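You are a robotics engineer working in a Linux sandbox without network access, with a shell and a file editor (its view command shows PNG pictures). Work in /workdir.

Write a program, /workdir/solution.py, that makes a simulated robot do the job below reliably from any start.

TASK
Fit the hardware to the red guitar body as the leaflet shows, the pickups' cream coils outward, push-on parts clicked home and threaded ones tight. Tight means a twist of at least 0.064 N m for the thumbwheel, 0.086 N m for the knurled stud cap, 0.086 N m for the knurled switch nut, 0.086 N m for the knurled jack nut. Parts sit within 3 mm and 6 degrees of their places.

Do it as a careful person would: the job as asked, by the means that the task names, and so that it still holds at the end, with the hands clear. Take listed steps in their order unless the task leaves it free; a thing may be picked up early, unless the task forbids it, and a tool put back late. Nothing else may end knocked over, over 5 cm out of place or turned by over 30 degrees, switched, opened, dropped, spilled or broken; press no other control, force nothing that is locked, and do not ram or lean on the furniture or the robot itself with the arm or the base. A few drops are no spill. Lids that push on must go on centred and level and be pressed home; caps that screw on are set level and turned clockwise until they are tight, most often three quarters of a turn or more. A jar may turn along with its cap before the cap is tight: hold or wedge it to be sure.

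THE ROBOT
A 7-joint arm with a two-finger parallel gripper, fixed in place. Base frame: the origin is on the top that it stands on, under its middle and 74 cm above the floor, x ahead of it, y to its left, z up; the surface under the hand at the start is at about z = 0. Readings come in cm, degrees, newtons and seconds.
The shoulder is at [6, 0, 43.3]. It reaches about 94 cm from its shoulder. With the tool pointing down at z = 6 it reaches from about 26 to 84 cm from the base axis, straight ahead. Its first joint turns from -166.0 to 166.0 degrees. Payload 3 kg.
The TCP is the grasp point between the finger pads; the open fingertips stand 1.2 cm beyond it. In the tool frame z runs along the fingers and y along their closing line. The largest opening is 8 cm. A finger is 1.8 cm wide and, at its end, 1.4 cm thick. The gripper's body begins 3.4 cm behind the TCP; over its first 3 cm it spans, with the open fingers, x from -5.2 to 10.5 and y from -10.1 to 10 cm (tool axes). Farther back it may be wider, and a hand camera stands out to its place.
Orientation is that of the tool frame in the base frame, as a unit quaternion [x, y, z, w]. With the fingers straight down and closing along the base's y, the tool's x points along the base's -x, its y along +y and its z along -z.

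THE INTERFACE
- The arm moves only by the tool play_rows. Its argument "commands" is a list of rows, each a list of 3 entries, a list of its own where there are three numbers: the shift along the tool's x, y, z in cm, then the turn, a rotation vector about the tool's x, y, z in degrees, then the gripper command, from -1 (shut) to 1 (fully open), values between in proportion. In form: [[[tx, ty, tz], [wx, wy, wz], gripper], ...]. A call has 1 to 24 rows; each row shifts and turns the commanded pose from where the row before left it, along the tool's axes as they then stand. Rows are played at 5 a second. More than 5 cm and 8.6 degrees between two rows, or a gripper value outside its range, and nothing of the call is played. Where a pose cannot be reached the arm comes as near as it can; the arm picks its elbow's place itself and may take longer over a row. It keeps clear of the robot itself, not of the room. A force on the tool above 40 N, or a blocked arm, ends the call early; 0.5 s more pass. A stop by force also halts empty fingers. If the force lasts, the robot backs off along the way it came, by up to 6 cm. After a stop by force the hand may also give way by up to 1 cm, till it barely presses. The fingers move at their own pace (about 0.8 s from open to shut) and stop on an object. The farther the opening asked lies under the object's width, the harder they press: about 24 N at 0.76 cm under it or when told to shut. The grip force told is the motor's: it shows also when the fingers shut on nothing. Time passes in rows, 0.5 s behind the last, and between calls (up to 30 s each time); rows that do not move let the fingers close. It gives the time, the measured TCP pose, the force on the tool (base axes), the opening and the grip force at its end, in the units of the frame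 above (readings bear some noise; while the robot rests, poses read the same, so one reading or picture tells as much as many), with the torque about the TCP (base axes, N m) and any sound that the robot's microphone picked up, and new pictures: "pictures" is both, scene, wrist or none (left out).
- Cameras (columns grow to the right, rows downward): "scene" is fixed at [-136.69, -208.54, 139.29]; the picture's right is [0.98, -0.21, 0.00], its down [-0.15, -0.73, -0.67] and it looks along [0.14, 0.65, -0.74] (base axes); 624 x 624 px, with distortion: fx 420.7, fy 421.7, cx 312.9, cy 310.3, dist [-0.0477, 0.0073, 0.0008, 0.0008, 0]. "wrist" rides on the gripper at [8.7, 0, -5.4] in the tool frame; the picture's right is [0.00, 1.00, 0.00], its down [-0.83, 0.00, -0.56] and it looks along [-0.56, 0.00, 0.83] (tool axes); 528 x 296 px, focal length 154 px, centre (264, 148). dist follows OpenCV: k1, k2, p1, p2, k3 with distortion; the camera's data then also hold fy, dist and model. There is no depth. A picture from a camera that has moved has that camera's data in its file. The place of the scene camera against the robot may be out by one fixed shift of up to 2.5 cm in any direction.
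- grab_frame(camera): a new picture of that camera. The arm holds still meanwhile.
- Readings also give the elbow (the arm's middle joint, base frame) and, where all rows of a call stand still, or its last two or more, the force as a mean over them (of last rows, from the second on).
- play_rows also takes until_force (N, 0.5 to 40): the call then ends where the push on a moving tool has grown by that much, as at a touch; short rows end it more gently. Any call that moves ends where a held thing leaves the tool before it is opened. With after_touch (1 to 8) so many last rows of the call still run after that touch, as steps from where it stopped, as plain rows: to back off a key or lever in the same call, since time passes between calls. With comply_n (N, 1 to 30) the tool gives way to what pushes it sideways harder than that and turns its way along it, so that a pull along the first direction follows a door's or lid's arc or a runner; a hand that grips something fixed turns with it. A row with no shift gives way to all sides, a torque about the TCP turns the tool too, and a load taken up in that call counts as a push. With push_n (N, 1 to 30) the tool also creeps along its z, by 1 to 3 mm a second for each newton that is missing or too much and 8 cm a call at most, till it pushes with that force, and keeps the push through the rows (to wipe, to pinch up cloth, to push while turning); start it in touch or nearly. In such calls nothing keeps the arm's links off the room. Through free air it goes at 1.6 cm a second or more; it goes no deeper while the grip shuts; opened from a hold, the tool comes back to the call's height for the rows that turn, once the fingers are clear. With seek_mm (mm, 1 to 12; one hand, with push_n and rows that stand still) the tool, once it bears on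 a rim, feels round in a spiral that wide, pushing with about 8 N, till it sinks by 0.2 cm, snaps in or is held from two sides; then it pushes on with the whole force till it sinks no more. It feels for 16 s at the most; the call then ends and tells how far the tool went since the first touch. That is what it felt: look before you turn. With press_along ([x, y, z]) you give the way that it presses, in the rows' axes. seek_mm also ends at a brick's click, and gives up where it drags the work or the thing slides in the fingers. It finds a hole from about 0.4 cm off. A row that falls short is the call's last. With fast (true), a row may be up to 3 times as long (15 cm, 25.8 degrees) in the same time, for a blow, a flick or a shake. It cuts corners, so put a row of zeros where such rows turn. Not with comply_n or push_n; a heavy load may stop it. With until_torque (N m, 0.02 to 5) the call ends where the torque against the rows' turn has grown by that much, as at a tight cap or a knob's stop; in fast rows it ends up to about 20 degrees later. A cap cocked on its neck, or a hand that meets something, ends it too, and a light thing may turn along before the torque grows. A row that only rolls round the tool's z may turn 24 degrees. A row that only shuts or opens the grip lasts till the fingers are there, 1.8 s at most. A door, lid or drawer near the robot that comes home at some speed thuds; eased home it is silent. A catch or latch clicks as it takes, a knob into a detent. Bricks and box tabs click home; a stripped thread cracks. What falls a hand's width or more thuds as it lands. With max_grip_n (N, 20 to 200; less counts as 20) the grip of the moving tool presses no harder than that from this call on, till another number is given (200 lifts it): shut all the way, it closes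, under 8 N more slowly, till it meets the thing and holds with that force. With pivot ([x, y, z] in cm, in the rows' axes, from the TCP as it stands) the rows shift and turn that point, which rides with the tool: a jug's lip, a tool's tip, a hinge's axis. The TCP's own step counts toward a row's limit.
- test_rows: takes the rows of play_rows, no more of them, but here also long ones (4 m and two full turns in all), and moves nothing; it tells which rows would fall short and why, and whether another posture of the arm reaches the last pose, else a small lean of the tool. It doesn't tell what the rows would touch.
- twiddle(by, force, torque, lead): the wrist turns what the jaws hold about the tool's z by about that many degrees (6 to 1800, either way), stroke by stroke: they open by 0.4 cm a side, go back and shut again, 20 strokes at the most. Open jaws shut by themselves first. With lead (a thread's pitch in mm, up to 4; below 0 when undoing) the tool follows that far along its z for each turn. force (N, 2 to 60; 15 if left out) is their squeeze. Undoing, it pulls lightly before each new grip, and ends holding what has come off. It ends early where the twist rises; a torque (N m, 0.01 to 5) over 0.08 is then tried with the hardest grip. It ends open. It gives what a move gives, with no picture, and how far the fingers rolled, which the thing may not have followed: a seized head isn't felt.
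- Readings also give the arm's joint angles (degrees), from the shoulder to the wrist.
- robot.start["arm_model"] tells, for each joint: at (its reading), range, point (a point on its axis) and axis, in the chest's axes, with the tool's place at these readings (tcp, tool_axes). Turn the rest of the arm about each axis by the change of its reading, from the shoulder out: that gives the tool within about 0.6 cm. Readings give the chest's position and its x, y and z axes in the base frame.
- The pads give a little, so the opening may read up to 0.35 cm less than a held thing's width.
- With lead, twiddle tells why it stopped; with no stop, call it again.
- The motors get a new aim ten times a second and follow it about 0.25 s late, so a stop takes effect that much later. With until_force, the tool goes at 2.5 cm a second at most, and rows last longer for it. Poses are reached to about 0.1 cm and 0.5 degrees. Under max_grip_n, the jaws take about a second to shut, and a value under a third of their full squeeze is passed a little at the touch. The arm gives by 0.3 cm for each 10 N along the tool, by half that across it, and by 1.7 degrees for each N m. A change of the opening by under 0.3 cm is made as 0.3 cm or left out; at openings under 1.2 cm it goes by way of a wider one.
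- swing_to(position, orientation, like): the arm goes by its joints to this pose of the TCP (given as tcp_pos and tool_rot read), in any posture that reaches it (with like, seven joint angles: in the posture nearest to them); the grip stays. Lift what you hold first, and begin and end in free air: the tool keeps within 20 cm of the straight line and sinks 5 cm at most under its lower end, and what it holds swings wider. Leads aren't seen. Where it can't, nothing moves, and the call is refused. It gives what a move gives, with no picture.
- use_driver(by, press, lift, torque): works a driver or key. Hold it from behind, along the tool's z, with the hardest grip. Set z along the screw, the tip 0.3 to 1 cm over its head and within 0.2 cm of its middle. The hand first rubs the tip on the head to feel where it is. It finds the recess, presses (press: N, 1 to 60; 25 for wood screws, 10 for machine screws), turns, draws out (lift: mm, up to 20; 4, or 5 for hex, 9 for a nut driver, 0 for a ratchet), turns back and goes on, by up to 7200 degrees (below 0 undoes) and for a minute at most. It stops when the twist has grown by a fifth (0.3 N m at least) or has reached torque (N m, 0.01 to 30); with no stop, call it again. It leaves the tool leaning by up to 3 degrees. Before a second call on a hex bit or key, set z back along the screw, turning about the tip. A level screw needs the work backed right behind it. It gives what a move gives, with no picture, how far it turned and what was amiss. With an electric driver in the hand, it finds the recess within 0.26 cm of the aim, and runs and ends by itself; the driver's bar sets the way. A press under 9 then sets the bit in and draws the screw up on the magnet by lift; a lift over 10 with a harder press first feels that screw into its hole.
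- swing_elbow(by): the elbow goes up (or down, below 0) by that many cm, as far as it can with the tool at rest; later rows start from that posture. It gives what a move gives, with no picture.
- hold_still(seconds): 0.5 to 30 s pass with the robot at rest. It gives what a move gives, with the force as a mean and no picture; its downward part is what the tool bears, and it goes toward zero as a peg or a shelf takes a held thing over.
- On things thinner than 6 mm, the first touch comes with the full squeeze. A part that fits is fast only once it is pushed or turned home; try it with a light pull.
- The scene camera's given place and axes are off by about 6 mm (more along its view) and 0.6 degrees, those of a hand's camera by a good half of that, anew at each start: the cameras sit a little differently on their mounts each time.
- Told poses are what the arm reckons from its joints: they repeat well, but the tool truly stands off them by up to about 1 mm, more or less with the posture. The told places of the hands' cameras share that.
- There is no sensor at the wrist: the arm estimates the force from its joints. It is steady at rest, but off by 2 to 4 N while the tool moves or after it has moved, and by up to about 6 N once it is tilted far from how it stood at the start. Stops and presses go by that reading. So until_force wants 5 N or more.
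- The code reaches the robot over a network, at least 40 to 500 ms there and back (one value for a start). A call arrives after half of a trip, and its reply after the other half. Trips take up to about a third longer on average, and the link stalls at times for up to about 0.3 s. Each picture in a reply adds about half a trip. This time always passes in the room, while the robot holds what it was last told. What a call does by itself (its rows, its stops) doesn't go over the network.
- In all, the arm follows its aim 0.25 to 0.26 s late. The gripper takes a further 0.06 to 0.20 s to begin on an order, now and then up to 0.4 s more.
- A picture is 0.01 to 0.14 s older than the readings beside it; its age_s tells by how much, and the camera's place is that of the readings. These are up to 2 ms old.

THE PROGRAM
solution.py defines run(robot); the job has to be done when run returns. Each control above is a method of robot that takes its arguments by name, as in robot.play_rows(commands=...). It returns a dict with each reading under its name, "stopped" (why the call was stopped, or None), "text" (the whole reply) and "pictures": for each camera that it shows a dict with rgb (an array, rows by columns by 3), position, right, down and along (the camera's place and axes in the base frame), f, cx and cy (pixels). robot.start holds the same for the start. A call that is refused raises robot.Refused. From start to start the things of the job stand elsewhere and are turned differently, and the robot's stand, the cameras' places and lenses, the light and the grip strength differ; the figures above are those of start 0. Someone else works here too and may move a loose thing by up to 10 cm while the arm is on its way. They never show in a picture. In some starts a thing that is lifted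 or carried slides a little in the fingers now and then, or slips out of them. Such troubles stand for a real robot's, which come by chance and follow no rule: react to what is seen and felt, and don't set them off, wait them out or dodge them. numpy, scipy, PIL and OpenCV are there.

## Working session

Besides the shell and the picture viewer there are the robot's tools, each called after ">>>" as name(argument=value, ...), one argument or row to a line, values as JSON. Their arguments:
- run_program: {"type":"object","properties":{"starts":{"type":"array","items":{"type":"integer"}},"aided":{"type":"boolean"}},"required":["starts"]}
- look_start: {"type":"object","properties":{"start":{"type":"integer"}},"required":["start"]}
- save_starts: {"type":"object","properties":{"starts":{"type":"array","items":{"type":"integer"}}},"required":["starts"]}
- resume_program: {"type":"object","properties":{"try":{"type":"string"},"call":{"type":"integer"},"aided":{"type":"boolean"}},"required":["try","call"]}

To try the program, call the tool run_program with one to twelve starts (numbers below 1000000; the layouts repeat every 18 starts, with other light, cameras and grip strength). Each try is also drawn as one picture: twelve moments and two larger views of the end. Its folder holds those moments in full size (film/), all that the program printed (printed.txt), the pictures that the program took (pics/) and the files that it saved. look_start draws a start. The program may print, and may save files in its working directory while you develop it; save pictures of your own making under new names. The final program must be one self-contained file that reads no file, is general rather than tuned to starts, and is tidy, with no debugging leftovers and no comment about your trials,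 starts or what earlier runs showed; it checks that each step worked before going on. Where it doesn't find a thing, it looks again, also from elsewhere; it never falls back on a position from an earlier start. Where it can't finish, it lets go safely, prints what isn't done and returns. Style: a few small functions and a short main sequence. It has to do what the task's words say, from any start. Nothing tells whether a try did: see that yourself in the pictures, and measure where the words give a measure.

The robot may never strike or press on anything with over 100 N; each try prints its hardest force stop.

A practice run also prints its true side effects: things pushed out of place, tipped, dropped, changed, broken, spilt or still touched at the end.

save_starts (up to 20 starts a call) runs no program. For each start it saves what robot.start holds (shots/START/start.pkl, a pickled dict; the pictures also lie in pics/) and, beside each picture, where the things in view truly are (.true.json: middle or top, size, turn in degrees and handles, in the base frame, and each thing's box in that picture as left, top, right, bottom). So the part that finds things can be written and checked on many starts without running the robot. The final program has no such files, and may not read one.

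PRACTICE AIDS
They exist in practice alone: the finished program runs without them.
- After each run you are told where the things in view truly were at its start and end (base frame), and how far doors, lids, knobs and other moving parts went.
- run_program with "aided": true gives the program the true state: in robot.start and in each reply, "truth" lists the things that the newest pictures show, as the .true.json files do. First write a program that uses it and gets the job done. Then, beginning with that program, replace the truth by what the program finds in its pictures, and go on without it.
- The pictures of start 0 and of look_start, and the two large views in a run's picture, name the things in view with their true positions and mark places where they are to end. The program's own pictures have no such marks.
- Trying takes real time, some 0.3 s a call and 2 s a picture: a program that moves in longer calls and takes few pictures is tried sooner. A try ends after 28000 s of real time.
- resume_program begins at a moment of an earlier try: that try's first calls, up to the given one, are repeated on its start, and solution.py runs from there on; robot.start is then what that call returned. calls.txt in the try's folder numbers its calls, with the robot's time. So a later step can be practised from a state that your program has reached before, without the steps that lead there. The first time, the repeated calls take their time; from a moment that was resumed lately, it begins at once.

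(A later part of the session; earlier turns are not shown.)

```bash
cd /workdir/dev; cat src/p3_vision.py src/p4_scene.py
```

```text
# ---------------------------------------------------------------- seeing

class View:
    """A picture of the hand's camera. `mount` corrects the place and the axes that the camera is told to have."""

    def __init__(self, picture, tool, opening):
        self.rgb, self.tool = picture["rgb"].astype(np.float32), tool
        self.focal, self.centre = picture["f"], np.array([picture["cx"], picture["cy"]]) - 0.5
        self.told = at(*picture["position"])
        self.told[:3, :3] = Rotation.from_matrix(np.c_[picture["right"], picture["down"], picture["along"]]).as_matrix()
        self.mount, self.colours = np.zeros(6), None
        self.free = np.zeros(self.rgb.shape[:2], np.float32)
        self.free[2:int(0.89 * len(self.free)), 2:-2] = 1
        for side, (near, far) in product((-1, 1), (((1.15, 1.6), (-.9, 1.9)), ((-.9, 1.9), (-3.4, 4.2)))):
            self.hide(apply(tool, [(x, side * (opening / 2 + y), z) for x in (-1.15, 1.15) for z, thick in (near, far)
                                   for y in (max(-.12, thick - 2.5), thick)]))
        for block in STAND.blocks:
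            self.hide(Kind("", [block]).points)

    @property
    def camera(self):
        return self.told @ motion(self.mount)

    def pixels(self, points, camera=None):
        local = apply(inv(self.camera if camera is None else camera), points)
        return local[..., :2] / np.maximum(local[..., 2:], 0.05) * self.focal + self.centre

    def hide(self, points):
        """Leave out the part of the picture that the hull of these points covers."""
        points = points[apply(inv(self.camera), points)[:, 2] > 0.5]
        if len(points) > 2:
            cv2.fillConvexPoly(self.free, cv2.convexHull(self.pixels(points).round().astype(np.int32)), 0)

    def classify(self, grey):
        """Tell for each pixel how likely each colour is, given the table's colour."""
        tint = tints(self.rgb, grey)
        bare = (np.abs(tint) < (.45, .08, .1)).all(-1) & (self.free > 0)
        if bare.mean() > 0.1:
            tint[..., 0] -= np.median(tint[bare, 0])
        tint[..., 1:] = cv2.GaussianBlur(tint[..., 1:], (0, 0), 0.6)
        fits = np.stack([1 / (1 + (((tint - mean) / (.22, .08, .12)) ** 2).sum(-1) / 6) ** 4 for mean in TINTS])
        fits /= fits.sum(0)
        self.colours = np.float32([*fits, 1 - fits[TABLE] - fits[BLACK], fits[BRASS] + fits[CREAM] + fits[CHROME]])


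def tints(rgb, grey):
    return ((np.log(rgb + 8) - np.log(grey + 8)) @ np.array([(1 / 3, 1, 0), (1 / 3, -1, 1), (1 / 3, 0, -1)])).astype(np.float32)


def table_colour(views):
    pixels = np.vstack([cv2.blur(view.rgb, (5, 5))[view.free > 0][::7] for view in views])
    level = pixels.mean(1)
    return np.median(pixels[(np.ptp(pixels, axis=1) < 0.25 * level) & (level > 30) & (level < 125)], axis=0)


def sample(image, pixels):
    shape = pixels.shape[:-1]
    pixels = pixels.reshape(-1, shape[-1], 2).astype(np.float32)
    return cv2.remap(image, pixels, None, cv2.INTER_LINEAR).reshape(shape + image.shape[2:])


def blend(views, points, colours):
    """How likely the colours are at these points, and how well the points are seen; near, steep views count most."""
    total, weights = np.zeros((len(colours),) + points.shape[:-1]), np.zeros(points.shape[:-1])
    for view in views:
        pixels, rays = view.pixels(points), view.camera[:3, 3] - points
        weight = sample(view.free, pixels) * (30 * rays[..., 2] / (rays ** 2).sum(-1)) ** 4
        total += [weight * sample(view.colours[colour], pixels) for colour in colours]
        weights += weight
    return total / (weights + 1e-4), weights


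@lru_cache(None)
def pattern(kind, step):
    """For each colour on a thing's top, points with weights: positive on that colour, negative around it."""
    rim = np.vstack([block.rim() for block in kind.blocks])
    reach = np.ceil((np.abs(rim).max(0) + 5 * step + .6) / step)
    xy = lattice(*(np.arange(-n, n + 1) * step for n in reach))
    paint, level = np.full(xy.shape[:2], -1), np.full(xy.shape[:2], kind.blocks[0].top)
    for block in kind.blocks:
        inside = block.outside(xy) < 0
        paint[inside], level[inside] = -1 if block.colour is None else block.colour, block.top
    layers = {}
    for colour in set(paint.flat) - {-1}:
        own = paint == colour
        around = ~own & (cv2.distanceTransform(np.uint8(~own), cv2.DIST_L2, 5) * step < .45 + 2 * step)
        layers[colour] = raised(xy, level)[own | around], (own / own.sum() - around / around.sum())[own | around]
    return layers


def grain(kind):
    """Spacing at which a thing is searched for."""
    return 0.5 if np.abs(kind.blocks[0].rim()).max() > 8.2 else 0.2


def search(views, kind, xy, floor, allowed):
    """The best matches of a thing on a lattice of places with these floor heights, as (score, pose), best first."""
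    step, layers = grain(kind), pattern(kind, grain(kind) / 2)
    top = np.mean([np.average(points[:, 2], weights=weights > 0) for points, weights in layers.values()])
    maps, seen = blend(views, raised(xy, floor + top), list(layers))
    seen = np.float32(seen > .01)
    maps = [np.where(seen, image, cv2.blur(image * seen, (25, 25)) / (cv2.blur(seen, (25, 25)) + 1e-3)) for image in maps]
    reach = int(max(norm(points[:, :2], axis=1).max() for points, _ in layers.values()) / step) + 2
    edges = (np.arange(-reach, reach + 2) - .5) * step
    best, yaws = np.zeros(floor.shape), np.zeros(floor.shape)
    for yaw in np.arange(0, kind.period, 15 if kind.period == 15 else np.clip(200 // reach, 3, 15)):
        score = 0
        for image, (points, weights) in zip(maps, layers.values()):
            kernel = np.histogram2d(*apply(at(yaw=yaw + .1), points)[:, :2].T + 1e-3, edges, weights=weights)[0]
            score = score + cv2.filter2D(np.float32(image), -1, kernel, borderType=cv2.BORDER_CONSTANT) / len(layers)
        yaws[score > best], best = yaw, np.maximum(best, score)
    best *= allowed * cv2.dilate(seen, np.ones((9, 9)))
    peaks = np.argwhere((best == cv2.dilate(best, np.ones((7, 7)))) & (best > 0.1))
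    return sorted(((best[i, j], at(*xy[i, j], floor[i, j], yaws[i, j])) for i, j in peaks), key=lambda hit: -hit[0])[:60]


def likeness(views, kind, pose):
    """How well the pictures show this thing at this pose: near 1 for a perfect match, near 0 for none."""
    scores = []
    for colour, (points, weights) in pattern(kind, grain(kind) / 2).items():
        (shown,), seen = blend(views, apply(pose, points), [colour])
        own, around = ((sign * weights > 0) & (seen > 1e-3) for sign in (1, -1))
        scores.append(shown[own].mean() - shown[around].mean() if own.sum() > 4 and around.sum() > 4 else 0)
    return np.mean(scores)


def outlines(kind, eye):
    """Edges of a thing seen from `eye`, all in its own frame: points, tangents, the colour inside and weights."""
    if kind.hull is not None:
        ahead = unit(kind.hull.mean(0) - eye)
        across = unit(np.cross(ahead, (.6, .8, 0)))
        flat = unit(kind.hull - eye) @ np.c_[across, np.cross(across, ahead)]
        order = cv2.convexHull(np.float32(flat * 100), returnPoints=False).ravel()
        loop = evenly(kind.hull[np.r_[order, order[0]]], 40)
        yield loop, unit(np.roll(loop, -1, 0) - np.roll(loop, 1, 0)), kind.blocks[0].colour, np.ones(len(loop))
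        return
    for block in kind.blocks:
        rim = raised(block.rim(), block.top)[::-1 if block.colour is None else 1]
        tangents = unit(np.roll(rim, -1, 0) - np.roll(rim, 1, 0))
        facing = (np.cross(tangents, (0, 0, 1)) * unit(eye - rim)).sum(1)
        weights = np.where(facing * (block.top - block.bottom) > .05, .25, 1.0)
        for other in kind.blocks:
            if other is not block and other.colour is not None and other.top > block.top:
                for z in (other.bottom, other.top):
                    sight = rim + (eye - rim) * (max(z, block.top) - block.top) / (eye[2] - block.top)
                    weights[other.outside(sight[:, :2]) < .06] = 0
            elif other is not block and other.colour is None and block.colour is not None:
                weights[other.outside(rim[:, :2]) < .3] = 0
        yield rim, tangents, kind.blocks[0].colour if block.colour is None else block.colour, weights


def edges_in(view, kind, pose, reach):
    """Look `reach` pixels to either side of each edge of the model for the edge in the picture."""
    found, steps = [], np.arange(-reach - 2, reach + 2.01, .25)
    for points, tangents, colour, weights in outlines(kind, apply(inv(pose), view.camera[:3, 3])):
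        pixels = view.pixels(apply(pose, points))
        along = unit(view.pixels(apply(pose, points + .01 * tangents)) - pixels + 1e-9)
        normals = along[:, ::-1] * (-1, 1)
        lines = pixels[:, None] + normals[:, None] * steps[:, None]
        profile = sum(sample(view.rgb, lines + k * along[:, None]) for k in (-.7, 0, .7)) / 3
        slope = norm(gaussian_filter1d(profile, 2.4, axis=1, order=1), axis=-1) * 4
        own = sample(view.colours[colour], lines)
        peak = (slope >= np.roll(slope, 1, 1)) & (slope >= np.roll(slope, -1, 1))
        merit = peak * np.sqrt(slope) * (np.maximum(np.roll(own, 5, 1) - np.roll(own, -5, 1), 0) + .05)
        best = 8 + np.argmax((merit * np.exp(-(steps / reach) ** 2))[:, 8:-8], axis=1)
        rows = np.arange(len(points))
        before, here, after = (slope[rows, best + k] for k in (-1, 0, 1))
        offsets = steps[best] + .25 * np.clip((before - after) / (2 * (before - 2 * here + after) - 1e-6), -1, 1)
        seen = (weights > 0) & (sample(view.free, lines)[:, 4:-4].min(1) > .99)
        seen &= apply(inv(view.camera) @ pose, points)[:, 2] > 1
        strength = weights * peak[rows, best] * np.clip(here / 8, 0, 1)
        found.append(np.c_[points, pixels + normals * offsets[:, None], normals, strength, weights][seen])
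    return np.vstack(found)


Fit = namedtuple("Fit", "pose mount support spread")
FLAT, HELD, MOUNT_PLAY = (1, 1, 0, 0, 0, 15), (.3, .05, .1, 0, 5, 1), (.3, .3, .3, .4, .4, .4)


def fit(views, kind, pose, freedom=FLAT, reach=6.0, frame=None, mount_freedom=(0,) * 6):
    """Move a thing's model, with the given freedom in `frame`, until its edges lie on those in the pictures."""
    freedom, frame = np.r_[freedom, mount_freedom].astype(float), pose if frame is None else frame
    freedom[5] *= kind.period > 15
    free, state, mount = np.flatnonzero(freedom), np.zeros(12), views[0].mount

    def moved(state):
        return frame @ motion(state) @ inv(frame) @ pose

    def misfit(state, edges):
        return np.concatenate([
            ((view.pixels(apply(moved(state), seen[:, :3]), view.told @ motion(mount + state[6:])) - seen[:, 3:5])
             * seen[:, 5:7]).sum(1) for view, seen in zip(views, edges)])

    for span in np.geomspace(reach, 1.5, 4):
        edges = [edges_in(view, kind, moved(state), span) for view in views]
        strength = np.concatenate([seen[:, 7] for seen in edges])
        for _ in range(4):
            errors = misfit(state, edges)
            slopes = np.stack([(misfit(state + 1e-3 * np.eye(12)[k], edges) - errors) / 1e-3 for k in free], 1)
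            weights = strength / (1 + (errors / (span / 3)) ** 2) ** 2
            stiffness = slopes.T @ (slopes * weights[:, None]) + np.diag(freedom[free] ** -2)
            state[free] -= np.linalg.solve(stiffness, slopes.T @ (weights * errors) + state[free] / freedom[free] ** 2)
        for view in views:
            view.mount = mount + state[6:]
    spread = np.zeros(12)
    spread[free] = np.sqrt(np.diag(inv(stiffness)))
    return Fit(moved(state), mount + state[6:], weights.sum() / (sum(seen[:, 8].sum() for seen in edges) + 3), spread)


def shows(view, thing):
    """Whether a view shows a thing just where it is thought to be."""
    result = fit([view], thing.kind, thing.pose, reach=4)
    return result.support + likeness([view], thing.kind, result.pose) > .6 and norm((result.pose - thing.pose)[:2, 3]) < .3


def best_fit(views, kind, poses, **options):
    return max((fit(views, kind, pose, **options) for pose in poses), key=lambda result: result.support)


# ---------------------------------------------------------------- what lies where

def distance(things, points, steep=1.0):
    """Distance of each point from the nearest of the things, up to 4 cm; heights count `steep` times."""
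    nearest, low, high = np.full(len(points), 4.0), points.min(0) - 4, points.max(0) + 4
    for thing in things:
        origin, reach = thing.pose[:3, 3], (thing.kind.radius, thing.kind.radius, thing.kind.height + 2)
        if (origin + reach < low).any() or (origin - reach > high).any():
            continue
        local = apply(inv(thing.pose), points)
        for block in thing.kind.solids:
            rise = np.maximum(block.bottom - local[:, 2], local[:, 2] - block.top) * steep
            close = rise < nearest
            if close.any():
                nearest[close] = np.minimum(nearest[close], np.maximum(block.outside(local[close, :2]), rise[close]))
    return nearest


def beside(thing, xy):
    """Distance of places from a thing's outline, seen from above."""
    local = apply(inv(thing.pose), raised(xy, 0))[..., :2]
    return np.min([block.outside(local) for block in thing.kind.solids], axis=0)


def corners(thing):
    return apply(thing.pose, thing.kind.points)


def share_out(kinds, hits):
    """One thing for each of the kinds, each at a place of its own, from (score, thing) matches."""
    places = []
    for score, thing in sorted(hits, key=lambda hit: -hit[0]):
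        rivals = next((place for first, place in places if beside(first, thing.pose[:2, 3]) < .4), None)
        if rivals is None:
            places.append((thing, rivals := {}))
        rivals.setdefault(thing.kind, (score, thing))
    scores = np.array([[place.get(kind, [0])[0] for _, place in places] for kind in kinds]).reshape(len(kinds), len(places))
    return [places[j][1][kinds[i]][1] for i, j in zip(*linear_sum_assignment(-scores)) if scores[i, j] > .15]


class Scene:
    """The places of the table, the body, the leaflet, the boards and the parts."""

    def __init__(self):
        self.table = self.body = self.leaflet = None
        self.boards, self.loose, self.pegs, self.steps_done = [], [], [], []

    def fitted(self):
        return [Thing(kind, self.body.pose @ seat @ kind.upend) for kind, seat in self.steps_done]

    def obstacles(self, but=None):
        fixed = [Thing(STAND, at()), self.body, self.body and Thing(FITTINGS, self.body.pose), self.leaflet]
        return [thing for thing in fixed + self.boards + self.pegs + self.loose + self.fitted() if thing not in (None, but)]

    def shade(self, view):
        """Leave out of a view what the leaflet hides."""
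        if self.leaflet:
            view.hide(corners(self.leaflet))
        return view

    def find_furniture(self, views):
        xy = lattice(np.arange(-45, 105, .5), np.arange(-100, 100, .5))
        level = np.zeros(xy.shape[:2])
        (bare,), _ = blend(views, raised(xy, 0), [TABLE])
        _, patches = cv2.connectedComponents(cv2.erode(np.uint8(bare > .7), np.ones((5, 5))))
        near = patches[(norm(xy, axis=-1) < 45) & (patches > 0)]
        middle, (long, wide), yaw = cv2.minAreaRect(np.float32(xy[np.isin(patches, np.flatnonzero(np.bincount(near) > 200))]))
        self.table = self.table or Thing(Kind("table", [Block(0, 0, long / 2 + 1, wide / 2 + 1, 0, -9, 0, TABLE)]), at(*middle, 0, yaw))
        inland = beside(self.table, xy) < -7
        hits = search(views, BODY, xy, level, inland)
        if not hits or hits[0][0] < .4:
            raise Trouble("the guitar body is not in sight")
        self.body = Thing(BODY, fit(views, BODY, hits[0][1], mount_freedom=MOUNT_PLAY).pose)
        inland &= beside(self.body, xy) > 7
        for score, pose in search(views, LEAFLET_FOOT, xy, level, inland)[:1]:
            away = (pose[:2, 3] - self.body.pose[:2, 3]) @ pose[:2, 1] > 0
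            feet = [pose @ at(yaw=0 if away else 180) @ at(x, -7) for x in (-4, -2, 0, 2, 4)]
            self.leaflet = Thing(LEAFLET, best_fit(views, LEAFLET, feet, reach=10).pose)
        for view in views:
            self.shade(view)
        self.boards = []
        for score, pose in search(views, BOARD, xy, level, inland):
            if score > .3 and all(beside(board, pose[:2, 3]) > 5 for board in self.boards):
                self.boards.append(Thing(BOARD, best_fit(views, BOARD, (pose, pose @ at(yaw=90))).pose))

    def floor(self, kind, xy):
        """Height at which a part of this kind would lie at these places."""
        level = np.zeros(xy.shape[:-1])
        for board in self.boards:
            level[beside(board, xy) < 0] = PEG_TOP if kind.pegged else BOARD_TOP
        level[beside(self.body, xy) < 0] = BODY_TOP
        return level

    def find_parts(self, views, wanted):
        """Find the wanted parts: the large ones first, then the small ones, sharing their matches out between them."""
        low, high = corners(self.table)[:, :2].min(0), corners(self.table)[:, :2].max(0)
        xy = lattice(*(np.arange(max(a, -70), min(b, 90), .2) for a, b in zip(low, high)))
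        allowed = (beside(self.table, xy) < -3) & self.clear(xy, [self.leaflet] * bool(self.leaflet))
        floors = {pegged: self.floor(kind, xy) for pegged, kind in ((True, WHEEL), (False, CAP))}
        self.loose = []
        for group in SEARCH_ORDER:
            kinds = [kind for kind in wanted if kind in group]
            hits = [(score + .15 * (pose[2, 3] == PEG_TOP), Thing(kind, pose)) for kind in dict.fromkeys(kinds)
                    for score, pose in search(views, kind, xy, floors[kind.pegged], allowed)
                    if all(beside(other, pose[:2, 3]) > .4 for other in self.loose)]
            self.loose += share_out(kinds, hits)
        dbg(*[f"\nfound {t.kind.name} {t.pose[:3, 3]} {likeness(views, t.kind, t.pose):.2f} {where(t.kind, t.pose)}" for t in self.loose])

    def clear(self, xy, things):
        """Which places are clear of these things and of what stands on the body."""
        things = things + self.fitted() + [Thing(FITTINGS, self.body.pose)]
        return distance(things, raised(xy, 1).reshape(-1, 3), 0).reshape(xy.shape[:2]) > .4

    def find_again(self, view, thing):
        """Find a part in a close view, at or near the place where it was; tell whether it was found."""
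        kind, reach = thing.kind, thing.kind.radius + 11
        xy = thing.pose[:2, 3] + lattice(*[np.arange(-reach, reach, .2)] * 2)
        hits = search([view], kind, xy, self.floor(kind, xy), self.clear(xy, [other for other in self.loose if other is not thing]))
        merits = []
        for pose in [pose for _, pose in hits[:3]] + [thing.pose]:
            result = fit([view], kind, pose)
            stayed = norm(result.pose[:2, 3] - thing.pose[:2, 3]) < 1
            merits.append((result.support + likeness([view], kind, result.pose) + .3 * stayed, result.pose))
            dbg("  cand", kind.name, result.pose[:3, 3], "moved", (result.pose - thing.pose)[:2, 3], "support", round(result.support, 2), "like", round(likeness([view], kind, result.pose), 2), off(kind, result.pose))
        merit, pose = max(merits, key=lambda entry: entry[0])
        dbg("again", kind.name, round(merit, 2), "moved", (pose - thing.pose)[:2, 3], off(kind, pose))
        thing.pose = pose if merit > .8 else thing.pose
        return merit > .8

    def follow_body(self, view, seat):
        """Correct the body's pose, as it matters at one seat, from a close view; tell whether the body was there."""
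        for thing in self.fitted():
            view.hide(corners(thing))
        result = fit([view], BODY, self.body.pose, (.5, .5, .1, .15, .15, 2), frame=self.body.pose @ seat)
        pose = at(*(result.pose @ seat)[:2, 3], 0, heading(result.pose[:2, 0])) @ at(*-seat[:2, 3])
        dbg("body", (pose @ seat - self.body.pose @ seat)[:2, 3], (inv(self.body.pose) @ result.pose @ seat - seat)[2, 3].round(2), rotation_vector(inv(self.body.pose) @ result.pose), "support", round(result.support, 2), "spread", result.spread[:6])
        if result.support > .3:
            self.body.pose = pose
        return result.support > .3
```

```bash
cd /workdir/dev; cat src/p5_arm.py src/p6_planner.py; cat src/dev_hooks.py
```

```text
# ---------------------------------------------------------------- the arm

SHOULDER = np.array([6, 0, 43.3])
UPPER_ARM, FOREARM, WRIST = at(8.25, 0, 31.6), at(-8.25, 0, 38.4), at(-8.8, 0, 20.7)
JOINT_RANGES = np.array([(-164, 164), (-99, 99), (-164, 164), (6, 174), (-164, 164), (-33, 179), (-209, 119)])


def links(joints):
    """Poses of the elbow, the wrist and the tool at these joint angles."""
    q = np.transpose(joints)
    elbow = at(*SHOULDER) @ turn(Z, q[0]) @ turn(Y, q[1]) @ turn(Z, q[2]) @ UPPER_ARM
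    wrist = elbow @ turn(Y, q[3]) @ FOREARM @ turn(Z, q[4]) @ turn(Y, q[5])
    return elbow, wrist, wrist @ WRIST @ turn(Z, q[6])


def from_axis(points):
    """Distance from the axis of the robot's column."""
    return norm(points[..., :2] - SHOULDER[:2], axis=-1)


@np.errstate(invalid="ignore")
def postures(tool):
    """Joint angles that put the tool at this pose, and how much each posture strains the arm."""
    q7, wrist_side, shoulder_side = lattice(np.arange(-204., 116, 2), (1, -1), (1, -1)).reshape(-1, 3).T
    wrist = tool @ turn(Z, -q7) @ inv(WRIST)
    shoulder = inv(wrist)[:, :3] @ (*SHOULDER, 1)
    upper, fore = UPPER_ARM[:3, 3], FOREARM[:3, 3]
    bend = np.arccos(((shoulder ** 2).sum(1) - upper @ upper - fore @ fore) / (2 * norm(upper) * norm(fore)))
    q4 = np.degrees(bend) + heading(upper[[2, 0]]) - heading(fore[[2, 0]])
    back = -turn(Y, -q4)[:, :3, :3] @ upper - fore
    q5 = wrap(90 + wrist_side * (np.degrees(np.arcsin(-shoulder[:, 1] / back[:, 0])) - 90))
    q6 = wrap(heading((back[:, 2], back[:, 0] * np.cos(np.radians(q5)))) - heading(shoulder.T[[2, 0]]) - 73) + 73
    axes = (wrist @ turn(Y, -q6) @ turn(Z, -q5) @ turn(Y, -q4)).T * shoulder_side
    q2 = shoulder_side * np.degrees(np.arccos(axes[2, 2] * shoulder_side))
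    joints = np.c_[heading(axes[2]), q2, heading((-axes[0, 2], axes[1, 2])), q4, q5, q6, q7]
    play = np.minimum(joints - JOINT_RANGES[:, 0], JOINT_RANGES[:, 1] - joints)
    room = from_axis(wrist[:, :3, 3])
    good = (play.min(1) > 2) & (room > 12.5) & (q2 > -30) & (np.abs(joints[:, 2]) < 100)
    joints, play, room = joints[good], play[good], room[good]
    return joints, ((15 / (play + 1)).sum(1) + np.abs(joints) @ (0, 0, .008, 0, .003, 0, 0) + .3 * np.maximum(18 - room, 0)
                    + .05 * np.maximum(55 - links(joints)[0][:, 2, 3], 0))


def nearest_posture(tool, like):
    """The posture for this pose that the arm would come to from `like` on a short straight move, if there is one."""
    joints, strain = postures(tool)
    change = np.abs(joints - like)
    cost = np.where(change.max(1) < 60, norm(change, axis=1) / 10 + strain, np.inf)
    return joints[cost.argmin()] if cost.min(initial=np.inf) < np.inf else None


class Arm:
    """The robot's controls, in terms of poses. `load` is the part in the fingers, with its pose in the tool frame."""

    def __init__(self, robot):
        self.robot, self.load, self.aim = robot, None, 8.0
        self.call("hold_still", seconds=.5)

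    def call(self, control, **arguments):
        try:
            reply = getattr(self.robot, control)(**arguments)
        except self.robot.Refused as refusal:
            raise Trouble(f"the robot refused a move ({refusal})")
        self.pose = motion([*reply["tcp_pos"], *Rotation.from_quat(reply["tool_rot"]).as_rotvec(degrees=True)])
        self.joints, self.opening = np.array(reply["joint angles"]), reply["width"]
        self.stopped, self.text = reply["stopped"], reply["text"]
        if self.load and (self.opening < .4 or "left the tool" in self.text):
            name, self.load = self.load.kind.name, None
            raise Trouble(f"the {name} slipped out of the fingers")
        return reply

    def view(self):
        self.call("hold_still", seconds=.5)
        return View(self.robot.grab_frame(camera="wrist")["pictures"]["wrist"], self.pose, self.opening)

    def points(self):
        """Points on the hand and on what it holds, in the tool frame."""
        return np.vstack([PALM, fingers(self.opening)] + ([corners(self.load)] if self.load else []))

    def rows(self, poses):
        return [[step[:3, 3].tolist(), rotation_vector(step).tolist(), self.aim / 4 - 1]
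                for step in inv(poses[:-1]) @ poses[1:]]

    def feel(self, goal, force=6, step=.15):
        """Move straight to a pose, but stop at a touch; tell whether there was one."""
        step = max(step, norm(goal[:3, 3] - self.pose[:3, 3]) / 23)
        self.call("play_rows", commands=self.rows(between(self.pose, goal, step)), until_force=force)
        return bool(self.stopped)

    def move(self, goal, step=4.0):
        """Move straight to a pose through free air."""
        rows = self.rows(between(self.pose, goal, step))
        for first in range(0, len(rows), 24):
            self.call("play_rows", commands=rows[first:first + 24])
            if self.stopped:
                raise Trouble(f"the arm was stopped ({self.stopped})")
        if norm(goal[:3, 3] - self.pose[:3, 3]) > 1:
            raise Trouble("the arm fell short of its aim")

    def follow(self, poses):
        """Move by way of these poses, leaving out those that the hand is at."""
        for pose in poses:
            if np.abs((pose - self.pose) * (10, 10, 10, 1)).max() > .3:
                self.move(pose)

    def settle(self, goal):
        """Move to a pose, and make good what the arm misses it by."""
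        for _ in range(3):
            if np.abs((goal - self.pose) * (6, 6, 6, 1)).max() > .04:
                self.move(goal, 1)

    def reach(self, goal):
        """Move straight to a pose close to things, none of which should be touched."""
        for _ in range(2):
            if not self.feel(goal, 8, .4) or norm(goal[:3, 3] - self.pose[:3, 3]) < .15:
                return
        raise Trouble("something is in the way of the fingers")

    def drag(self, poses):
        """Take something heavy along these poses, as far as it will go."""
        self.call("play_rows", commands=self.rows(poses)[:24])

    def rise(self, height):
        self.move(at(z=height) @ self.pose, 1.5)

    def swing(self, joints):
        """Go to a posture by the joints, in legs short enough to keep to the planned sweep."""
        for leg in np.linspace(self.joints, joints, 2 + int(np.abs(joints - self.joints)[:6].max() / 70))[1:]:
            tool = links(leg)[2]
            self.call("swing_to", position=tool[:3, 3].tolist(), like=leg.tolist(),
                      orientation=Rotation.from_matrix(tool[:3, :3]).as_quat().tolist())
            if self.stopped:
                raise Trouble(f"the arm was stopped ({self.stopped})")

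    def stand(self, **options):
        self.call("play_rows", commands=self.rows(np.array([self.pose] * 4)), **options)

    def open(self, width):
        self.load = None
        if width != self.aim:
            self.aim = min(width, 8.0)
            self.stand()

    def pinch(self, width, doubt):
        """Shut the fingers on something that should be this wide; the pads give a little."""
        self.aim = 0.0
        self.stand()
        if abs(self.opening + .08 - width) > doubt:
            raise Trouble(f"the fingers closed on {self.opening:.1f} cm instead of {width:.1f} cm")

    def twist(self, degrees, torque):
        """Turn a part clockwise, stroke by stroke; tell how far, and whether it bore the torque."""
        reply = self.call("twiddle", by=degrees, force=60, torque=torque, lead=.01)
        self.aim = self.opening
        return reply["fingers rolled"], "torque asked for" in self.text

    def press(self, force, **options):
        """Push straight down; tell whether a click was heard."""
        self.stand(push_n=force, press_along=(-self.pose[2, :3]).tolist(), **options)
        return "snap" in self.text or "click" in self.text


# ---------------------------------------------------------------- planning

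Way = namedtuple("Way", "cost contact hover joints opening")  # the hand comes from `hover` straight to `contact`
FINGER = ((1.2, .9, 1.35), (.6, .9, 1.35), (0, .95, 1.35), (-.5, 1, 1.75), (-1.5, 1.1, 2.35), (-2.4, 1.1, 2.75))
PALM = np.vstack([points.reshape(-1, 3) for points in (
    lattice((-1.8, 0, 1.8), np.linspace(-10.1, 10.1, 21), (-3.4,)),
    lattice((-2.1, 2.1), np.linspace(-10.1, 10.1, 11), (-4.5, -6.5, -9)),
    lattice((-5.3, -3.7), (-2, 0, 2), (-4.4, -7, -10)),
    lattice((4, 6, 8, 9.7), (-2, 0, 2), (-4.7,)),
    lattice((10.9,), (-2, 0, 2), (-6.5, -8.2, -10)),
    turn(Z, np.arange(0, 360, 30))[:, None, :3, :3] @ np.array([(4.5, 0, z) for z in (-11, -15, -20, -25)])[..., None])])
HOVER = 7.3  # a part whose foot is this high clears everything on the body


def fingers(opening):
    """Points on the fingers, in the tool frame."""
    return np.array([(half * x, side * (opening / 2 + thick * y), z) for z, half, thick in FINGER for side in (-1, 1)
                     for x in (-1, -.5, 0, .5, 1) for y in (0, .33, .67, 1)])


def gap(scene, poses, points, but=None, steep=1.0):
    """The least distance from anything in the room that these points of the tool have at these poses."""
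    cloud = np.vstack([apply(pose, points) for pose in poses])
    far = cloud[from_axis(cloud) > 55, :2]
    walls = -beside(scene.table, far).max() if scene.table and len(far) else 4
    return min(distance(scene.obstacles(but), cloud, steep).min(), cloud[:, 2].min() * steep, walls)


def way_to(scene, contact, width, but=None, rise=3.0, sweep=0, slanted=False, plays=(1.1, .7, .4)):
    """The way for the hand to come to a pose with its fingers around `width`, and to roll on by `sweep` there."""
    if contact[2, 2] > -.6 or gap(scene, [contact], PALM, but, 3) < .15:
        return None
    joints, strain = postures(contact)
    strain[joints[:, 6] + sweep > JOINT_RANGES[6, 1] - 3] = np.inf
    if strain.min(initial=np.inf) == np.inf:
        return None
    for lift in ((0, 0, rise), contact[:3, 2] * rise / contact[2, 2])[:1 + slanted]:
        hover = at(*lift) @ contact
        poses = [*between(contact, hover, 1), *contact @ turn(Z, np.arange(0, sweep + 1, 10))]
        room = gap(scene, poses, PALM, but, 3)
        if room < .15 or nearest_posture(hover, joints[strain.argmin()]) is None:
            continue
        for play in plays:
            slack = gap(scene, poses, fingers(width + play), but, 6)
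            if slack > (.1 if play < 1 else .17) and width + play <= 8:
                cost = strain.min() + .25 / min(slack, .6) + .7 / min(room, 2) + (1.5 if play == .4 else 0)
                return Way(cost, contact, hover, joints[strain.argmin()], width + play)
    return None


def best(ways):
    return min(filter(None, ways), key=lambda way: way.cost, default=None)


def spins(period):
    return turn(Z, np.arange(0, 360, period))


def way_to_take(scene, thing, grip, period):
    """The way to close the fingers on a part with this grip, at any of the turns that leave the part the same."""
    ways = []
    for contact in thing.pose @ spins(period) @ grip.pose @ at(y=grip.aside):
        way = way_to(scene, contact, grip.width + 2 * abs(grip.aside), thing, slanted=thing.pose[2, 3] != PEG_TOP)
        if way and (not grip.aside or gap(scene, [contact], fingers(grip.width + abs(grip.aside)), thing, 6) > .05):
            ways.append(way)
    return best(ways)


def way_to_place(scene, kind, seat, grip):
    """The way to bring a part to its seat, or as near over it as the hand can come."""
    for drop in np.arange(0, kind.drop + .01, .1):
        foot = at(z=kind.rest + drop) @ scene.body.pose @ seat
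        way = best(way_to(scene, foot @ spin @ kind.upend @ grip.pose, grip.width, rise=HOVER - foot[2, 3])
                   for spin in spins(15 if kind is TIP else kind.period))
        if way:
            return way._replace(cost=way.cost + 4 * drop)
    return None


def way_to_put_down(scene, thing, grip, next_grip):
    """The way to a free place on the table near a thing, where `next_grip` can take it up again."""
    xy = lattice(np.arange(-20., 80, 3), np.arange(-70., 70, 3)).reshape(-1, 2)
    room = np.min([beside(other, xy) - other.kind.height / 3 for other in scene.obstacles(thing)]
                  + [-beside(scene.table, xy) - 5], axis=0)
    merit = np.minimum(room - thing.kind.radius, 6) * 8 - norm(xy - thing.pose[:2, 3], axis=1) - np.abs(from_axis(xy) - 42)
    lowest = apply(grip.pose, fingers(grip.width))[:, 2].min()
    for place in xy[np.argsort(-merit)[:12]]:
        ways = []
        for pose in at(*place) @ spins(30):
            down = way_to(scene, at(z=max(0, .05 - lowest)) @ pose @ grip.pose, grip.width, thing)
            up = way_to(scene, at(z=.6) @ pose @ next_grip.pose, next_grip.width, thing)
            ways += [down._replace(cost=down.cost + up.cost)] if down and up else []
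        if ways:
            return best(ways)
    return None


Plan = namedtuple("Plan", "cost thing grip take place final")  # one that isn't final only moves the part to a better place


def plan_step(scene, things, seat):
    """Choose one of the parts, and a grip on it that serves both where it lies and at its seat."""
    kind, plan, placing = things[0].kind, Plan(np.inf, *[None] * 5), []
    for grip in sorted(kind.grips, key=lambda grip: grip.cost):
        place = grip.cost + 4.5 < plan.cost and way_to_place(scene, kind, seat, grip)
        for thing in things if place else ():
            placing.append((grip.cost + place.cost, grip))
            take = way_to_take(scene, thing, grip, kind.period)
            if take and grip.cost + take.cost + place.cost < plan.cost:
                plan = Plan(grip.cost + take.cost + place.cost, thing, grip, take, place, True)
    if not placing:
        raise Trouble(f"the hand has no room at the seat of the {kind.name}")
    return plan if plan.final else plan_detour(scene, things, min(placing, key=lambda entry: entry[0])[1])


def plan_detour(scene, things, next_grip):
    """Plan to move one of the parts to a place where `next_grip` can take it."""
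    plan = Plan(np.inf, *[None] * 5)
    for grip, thing in product(rough_grips(things[0].kind), things):
        take = grip.cost + 3 < plan.cost and way_to_take(scene, thing, grip, 360)
        if take and grip.cost + take.cost < plan.cost:
            plan = Plan(grip.cost + take.cost, thing, grip, take, None, False)
    place = plan.take and way_to_put_down(scene, plan.thing, plan.grip, next_grip)
    if not place:
        raise Trouble(f"the {things[0].kind.name} is out of reach")
    return plan._replace(place=place)


def place_for_body(scene):
    """A small turn and shift of the body that gives the hand room over the controls; None if it has room."""
    stand, rim = Thing(STAND, at()), raised(BODY.blocks[0].rim()[::2], 0)
    others = scene.boards + scene.loose + [stand] + ([Thing(LEAFLET_FOOT, scene.leaflet.pose @ at(y=7))] if scene.leaflet else [])
    hands = [apply(CONTROLS @ at(x, 0, 1.7) @ spin @ pointing_down(), PALM) for x in (-6, 6) for spin in spins(180)]

    def room(body):
        return max(distance([stand], apply(body, hand), 9).min() for hand in hands)

    def merit(move):
        pose = scene.body.pose @ at(move[0], move[1], 0, move[2])
        free = min(distance(others, apply(each, rim), 9).min() for each in between(scene.body.pose, pose, 9)[1:])
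        reach = from_axis(apply(pose, raised(np.array(SHAFTS), 0))).min()
        return min(room(pose), 1) * 3 + min(free - 1, 0) * 20 + min(reach, 16) - norm(move / (1, 1, 8)) / 4

    if room(scene.body.pose) > .15:
        return None
    moves = lattice(np.arange(-3, 3.1, 1), np.arange(-3.5, 3.6, .5), np.arange(-26, 27, 2)).reshape(-1, 3)
    x, y, yaw = max((move for move in moves if norm(move[:2]) < 3.8 and room(scene.body.pose @ at(*move[:2], 0, move[2])) > .3),
                    key=merit, default=(0, 0, 0))
    return scene.body.pose @ at(x, y, 0, yaw)


def vantage(scene, way):
    """Pose and posture a little back from a way's contact, from where the camera sees that place past the fingers."""
    for pose in (way.contact @ at(z=-6.5), at(z=3) @ way.hover):
        joints = nearest_posture(pose, way.joints)
        if joints is not None and gap(scene, [pose], np.vstack([PALM, fingers(way.opening)])) > .8:
            return pose, joints
    return way.hover, way.joints


def viewpoint(azimuth, radius, height, pitch):
    """The tool's pose that puts the camera at this place around the robot's column."""
    return at(*SHOULDER[:2], 0, azimuth) @ at(radius, 0, height) @ pointing_down(pitch) @ at(-8.7, 0, 5.4)


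def close_viewpoints(scene, shift):
    """Poses for closer views of the boards and of the far parts of the table, as far as there is room for them."""
    spots = [(azimuth - shift, 58) for azimuth in range(90, -110, -25) if beside(scene.table, viewpoint(azimuth - shift, 58, 0, 0)[:2, 3]) < -10]
    spots += [(heading(board.pose[:2, 3] - SHOULDER[:2]) + shift / 3, min(from_axis(board.pose[:3, 3]), 64)) for board in scene.boards]
    for azimuth, radius in sorted(spots, reverse=True):
        poses = (viewpoint(azimuth, radius - back, height, -22) for back, height in ((0, 25), (7, 25), (5, 31)))
        yield from [pose for pose in poses if len(postures(pose)[0]) and gap(scene, [pose], PALM) > 3][:1]


def exits(scene, pose, height, points):
    """Short ways from a pose up to this height and away from what stands near, as lists of poses."""
    outward = unit(np.r_[pose[:2, 3] - SHOULDER[:2], 0])
    up = at(z=max(height - apply(pose, points)[:, 2].min(), 0))
    allowed = min(gap(scene, [pose], points, steep=3) - .1, .5)
    for pull in np.unique(np.clip(34 - from_axis(pose[:3, 3]), -np.array([0, 5, 10, 25]), (0, 5, 10, 25))):
        out = at(*outward * pull)
        for corner in (up @ pose, out @ pose):
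            way = [pose, corner, up @ out @ pose]
            if gap(scene, way[-1:], points) > 1.2 and gap(scene, [*between(*way[:2], 1), *between(*way[1:], 1)], points, steep=3) > allowed:
                yield abs(pull), way
                break


def route(scene, start, joints, goal, goal_joints, points):
    """Poses to pass before a swing, the posture that the swing ends in, and poses to pass after it."""
    for height in (8.5, 11, 15, 22, 30):
        pairs = product(exits(scene, start, height, points), exits(scene, goal, height, points))
        for (_, leave), (_, arrive) in sorted(pairs, key=lambda pair: pair[0][0] + pair[1][0]):
            first, last = nearest_posture(leave[-1], joints), nearest_posture(arrive[-1], goal_joints)
            if first is None and norm(leave[-1] - start) < 6:
                first = joints
            if first is not None and last is not None:
                _, wrists, tools = links(np.linspace(first, last, 3 + int(np.abs(last - first).max() / 4)))
                if gap(scene, tools, points) > 1.2 and from_axis(wrists[:, :3, 3]).min() > 12.3:
                    return leave[1:], last, arrive[1::-1]
    raise Trouble("the arm has no clear way")


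# ================================================================ development only
import base64, pickle, time, traceback
np.set_printoptions(precision=2, suppress=True, linewidth=250)
_dbg, _D = open('dbg.txt', 'w'), dict(calls=0, pics=[], truth=[], states={}, t0=time.time())
_NAMES = {'thumbwheel': WHEEL, 'tailpiece': TAILPIECE, 'knurled stud cap': CAP, 'saddle bridge': BRIDGE, 'pickup': PICKUP, 'pickup ring': RING,
          'switch disc': DISC, 'knurled switch nut': SWITCH_NUT, 'switch tip': TIP, 'jack plate': JACK_PLATE, 'knurled jack nut': JACK_NUT,
          'control plate': CONTROL_PLATE, 'tone knob': CREAM_KNOB, 'volume knob': BLACK_KNOB, 'guitar body': BODY, 'parts board': BOARD, 'leaflet': LEAFLET}
_KINDS = {k.name: k for k in _NAMES.values()}
def dbg(*a): print(*a, file=_dbg, flush=True)
def off(kind, pose):
    ts = [t for t in _D['truth'] if _NAMES.get(t['name']) is kind]
    if not ts: return ''
    c = apply(pose, (0, 0, kind.height / 2))
    t = min(ts, key=lambda t: norm(np.array(t['centre']) - c))
    return f"| off {(c - t['centre'])[:2]} foot {pose[2, 3] - t['foot_top_z'][0]:.2f} yaw {wrap(heading(pose[:2, 0]) - t['yaw'] - 90 * (kind is TIP), kind.period) * (kind.period > 15):.1f} tilt {t.get('tilt')}"
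def where(kind, pose):
    ts = [t for p in _D['pics'] for t in p['truth'] if _NAMES.get(t['name']) is kind]
    d = min([norm(np.array(t['centre'][:2]) - pose[:2, 3]) for t in ts], default=-1)
    return f"WRONG {d:.1f}" if d > .7 else ''
def report(scene): return f"body {scene.body.pose[:2, 3]} {heading(scene.body.pose[:2, 0]):.1f} boards {[b.pose[:2, 3] for b in scene.boards]}"
def _pack(f):
    sc = f.scene; th = lambda ts: [(t.kind.name, t.pose.tolist()) for t in ts]
    return dict(table=([float(x) for x in sc.table.kind.blocks[0]], sc.table.pose.tolist()), body=sc.body.pose.tolist(), leaflet=sc.leaflet and sc.leaflet.pose.tolist(), boards=th(sc.boards),
                loose=th(sc.loose), pegs=th(sc.pegs), done=len(sc.steps_done), grey=f.grey.tolist(), mount=f.mount.tolist(), aim=float(f.arm.aim), calls=_D['calls'])
def dbg_step(f, kind):
    _D['states'][len(f.scene.steps_done)] = _pack(f); _D['fitter'] = f
    dbg(f"==== step {len(f.scene.steps_done)} {kind.name} call {_D['calls']} real {time.time() - _D['t0']:.0f}")
    if len(f.scene.steps_done) == STOP_AT: raise Trouble('development stop')
def _unpack(sc, d):
    th = lambda ts: [Thing(_KINDS[n], np.array(p)) for n, p in ts]
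    sc.table = Thing(Kind('table', [Block(*d['table'][0][:7], TABLE)]), np.array(d['table'][1])); sc.body = Thing(BODY, np.array(d['body'])); sc.leaflet = Thing(LEAFLET, np.array(d['leaflet']))
    sc.boards, sc.loose, sc.pegs, sc.steps_done = th(d['boards']), th(d['loose']), th(d['pegs']), STEPS[:d['done']]
    return sc
def dbg_resume(f):
    _D['fitter'] = f
    if RESUME is None: return False
    d = RESUME; _unpack(f.scene, d); f.grey, f.mount, f.arm.aim, f.surveys = np.array(d['grey'], 'f4'), np.array(d['mount']), d['aim'], 1; _D['calls'] += d['calls']
    return True
class _Proxy:
    SKIP = ('clock', 'tcp_pos', 'tool_rot', 'force', 'moment', 'width', 'grasp_force', 'joint', 'elbow', 'chest', 'truth', 'mean', 'stopped')
    def __init__(s, robot): s._r = robot; s.Refused = robot.Refused; s.start = robot.start; s._last = None
    def __getattr__(s, name):
        def call(**k):
            try: r = getattr(s._r, name)(**k)
            except s.Refused as e: dbg('  . REFUSED', name, {a: b for a, b in k.items() if a != 'commands'}, e); raise
            _D['calls'] += 1
            if name == 'grab_frame':
                l, f = s._last, _D.get('fitter'); _D['truth'] = r.get('truth') or []; load = f and f.arm.load
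                _D['pics'].append(dict(pic=r['pictures']['wrist'], tcp=np.array(l['tcp_pos']), R=Rotation.from_quat(l['tool_rot']).as_matrix(), q=l['joint angles'], width=l['width'], truth=_D['truth'], call=_D['calls'],
                                       by=[x.name for x in traceback.extract_stack()[-6:-3]], step=f and len(f.scene.steps_done), load=load and (load.kind.name, load.pose.copy()), body=f and f.scene.body and f.scene.body.pose.copy(), mount=f and f.mount.copy()))
                dbg(f"  . pic {len(_D['pics']) - 1}")
            else:
                s._last = r
                ex = ' / '.join(x for x in r['text'].split('\n') if not x.startswith(s.SKIP))[:200]
                if name != 'hold_still' or ex or r['stopped']:
                    dbg(f"  . {_D['calls']} t{r['clock']} {name}", len(k.get('commands', ())) or '', {a: round(b, 3) for a, b in k.items() if a not in ('commands', 'position', 'orientation', 'like', 'press_along')} or '', np.array(r['tcp_pos']), 'F', r['force'], 'w', r['width'], 'g', r['grasp_force'], 'q', np.int32(r['joint angles']), (r['stopped'] or '')[:110], ex)
            return r
        return call
_run = run
def run(robot):
    try: _run(_Proxy(robot))
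    except Exception: dbg(traceback.format_exc()); print(traceback.format_exc()[-600:])
    finally:
        pickle.dump(_D['pics'], open('log.pkl', 'wb')); pickle.dump(_D['states'], open('states.pkl', 'wb')); dbg('real', round(time.time() - _D['t0']), 'cpu', round(time.process_time()))
```

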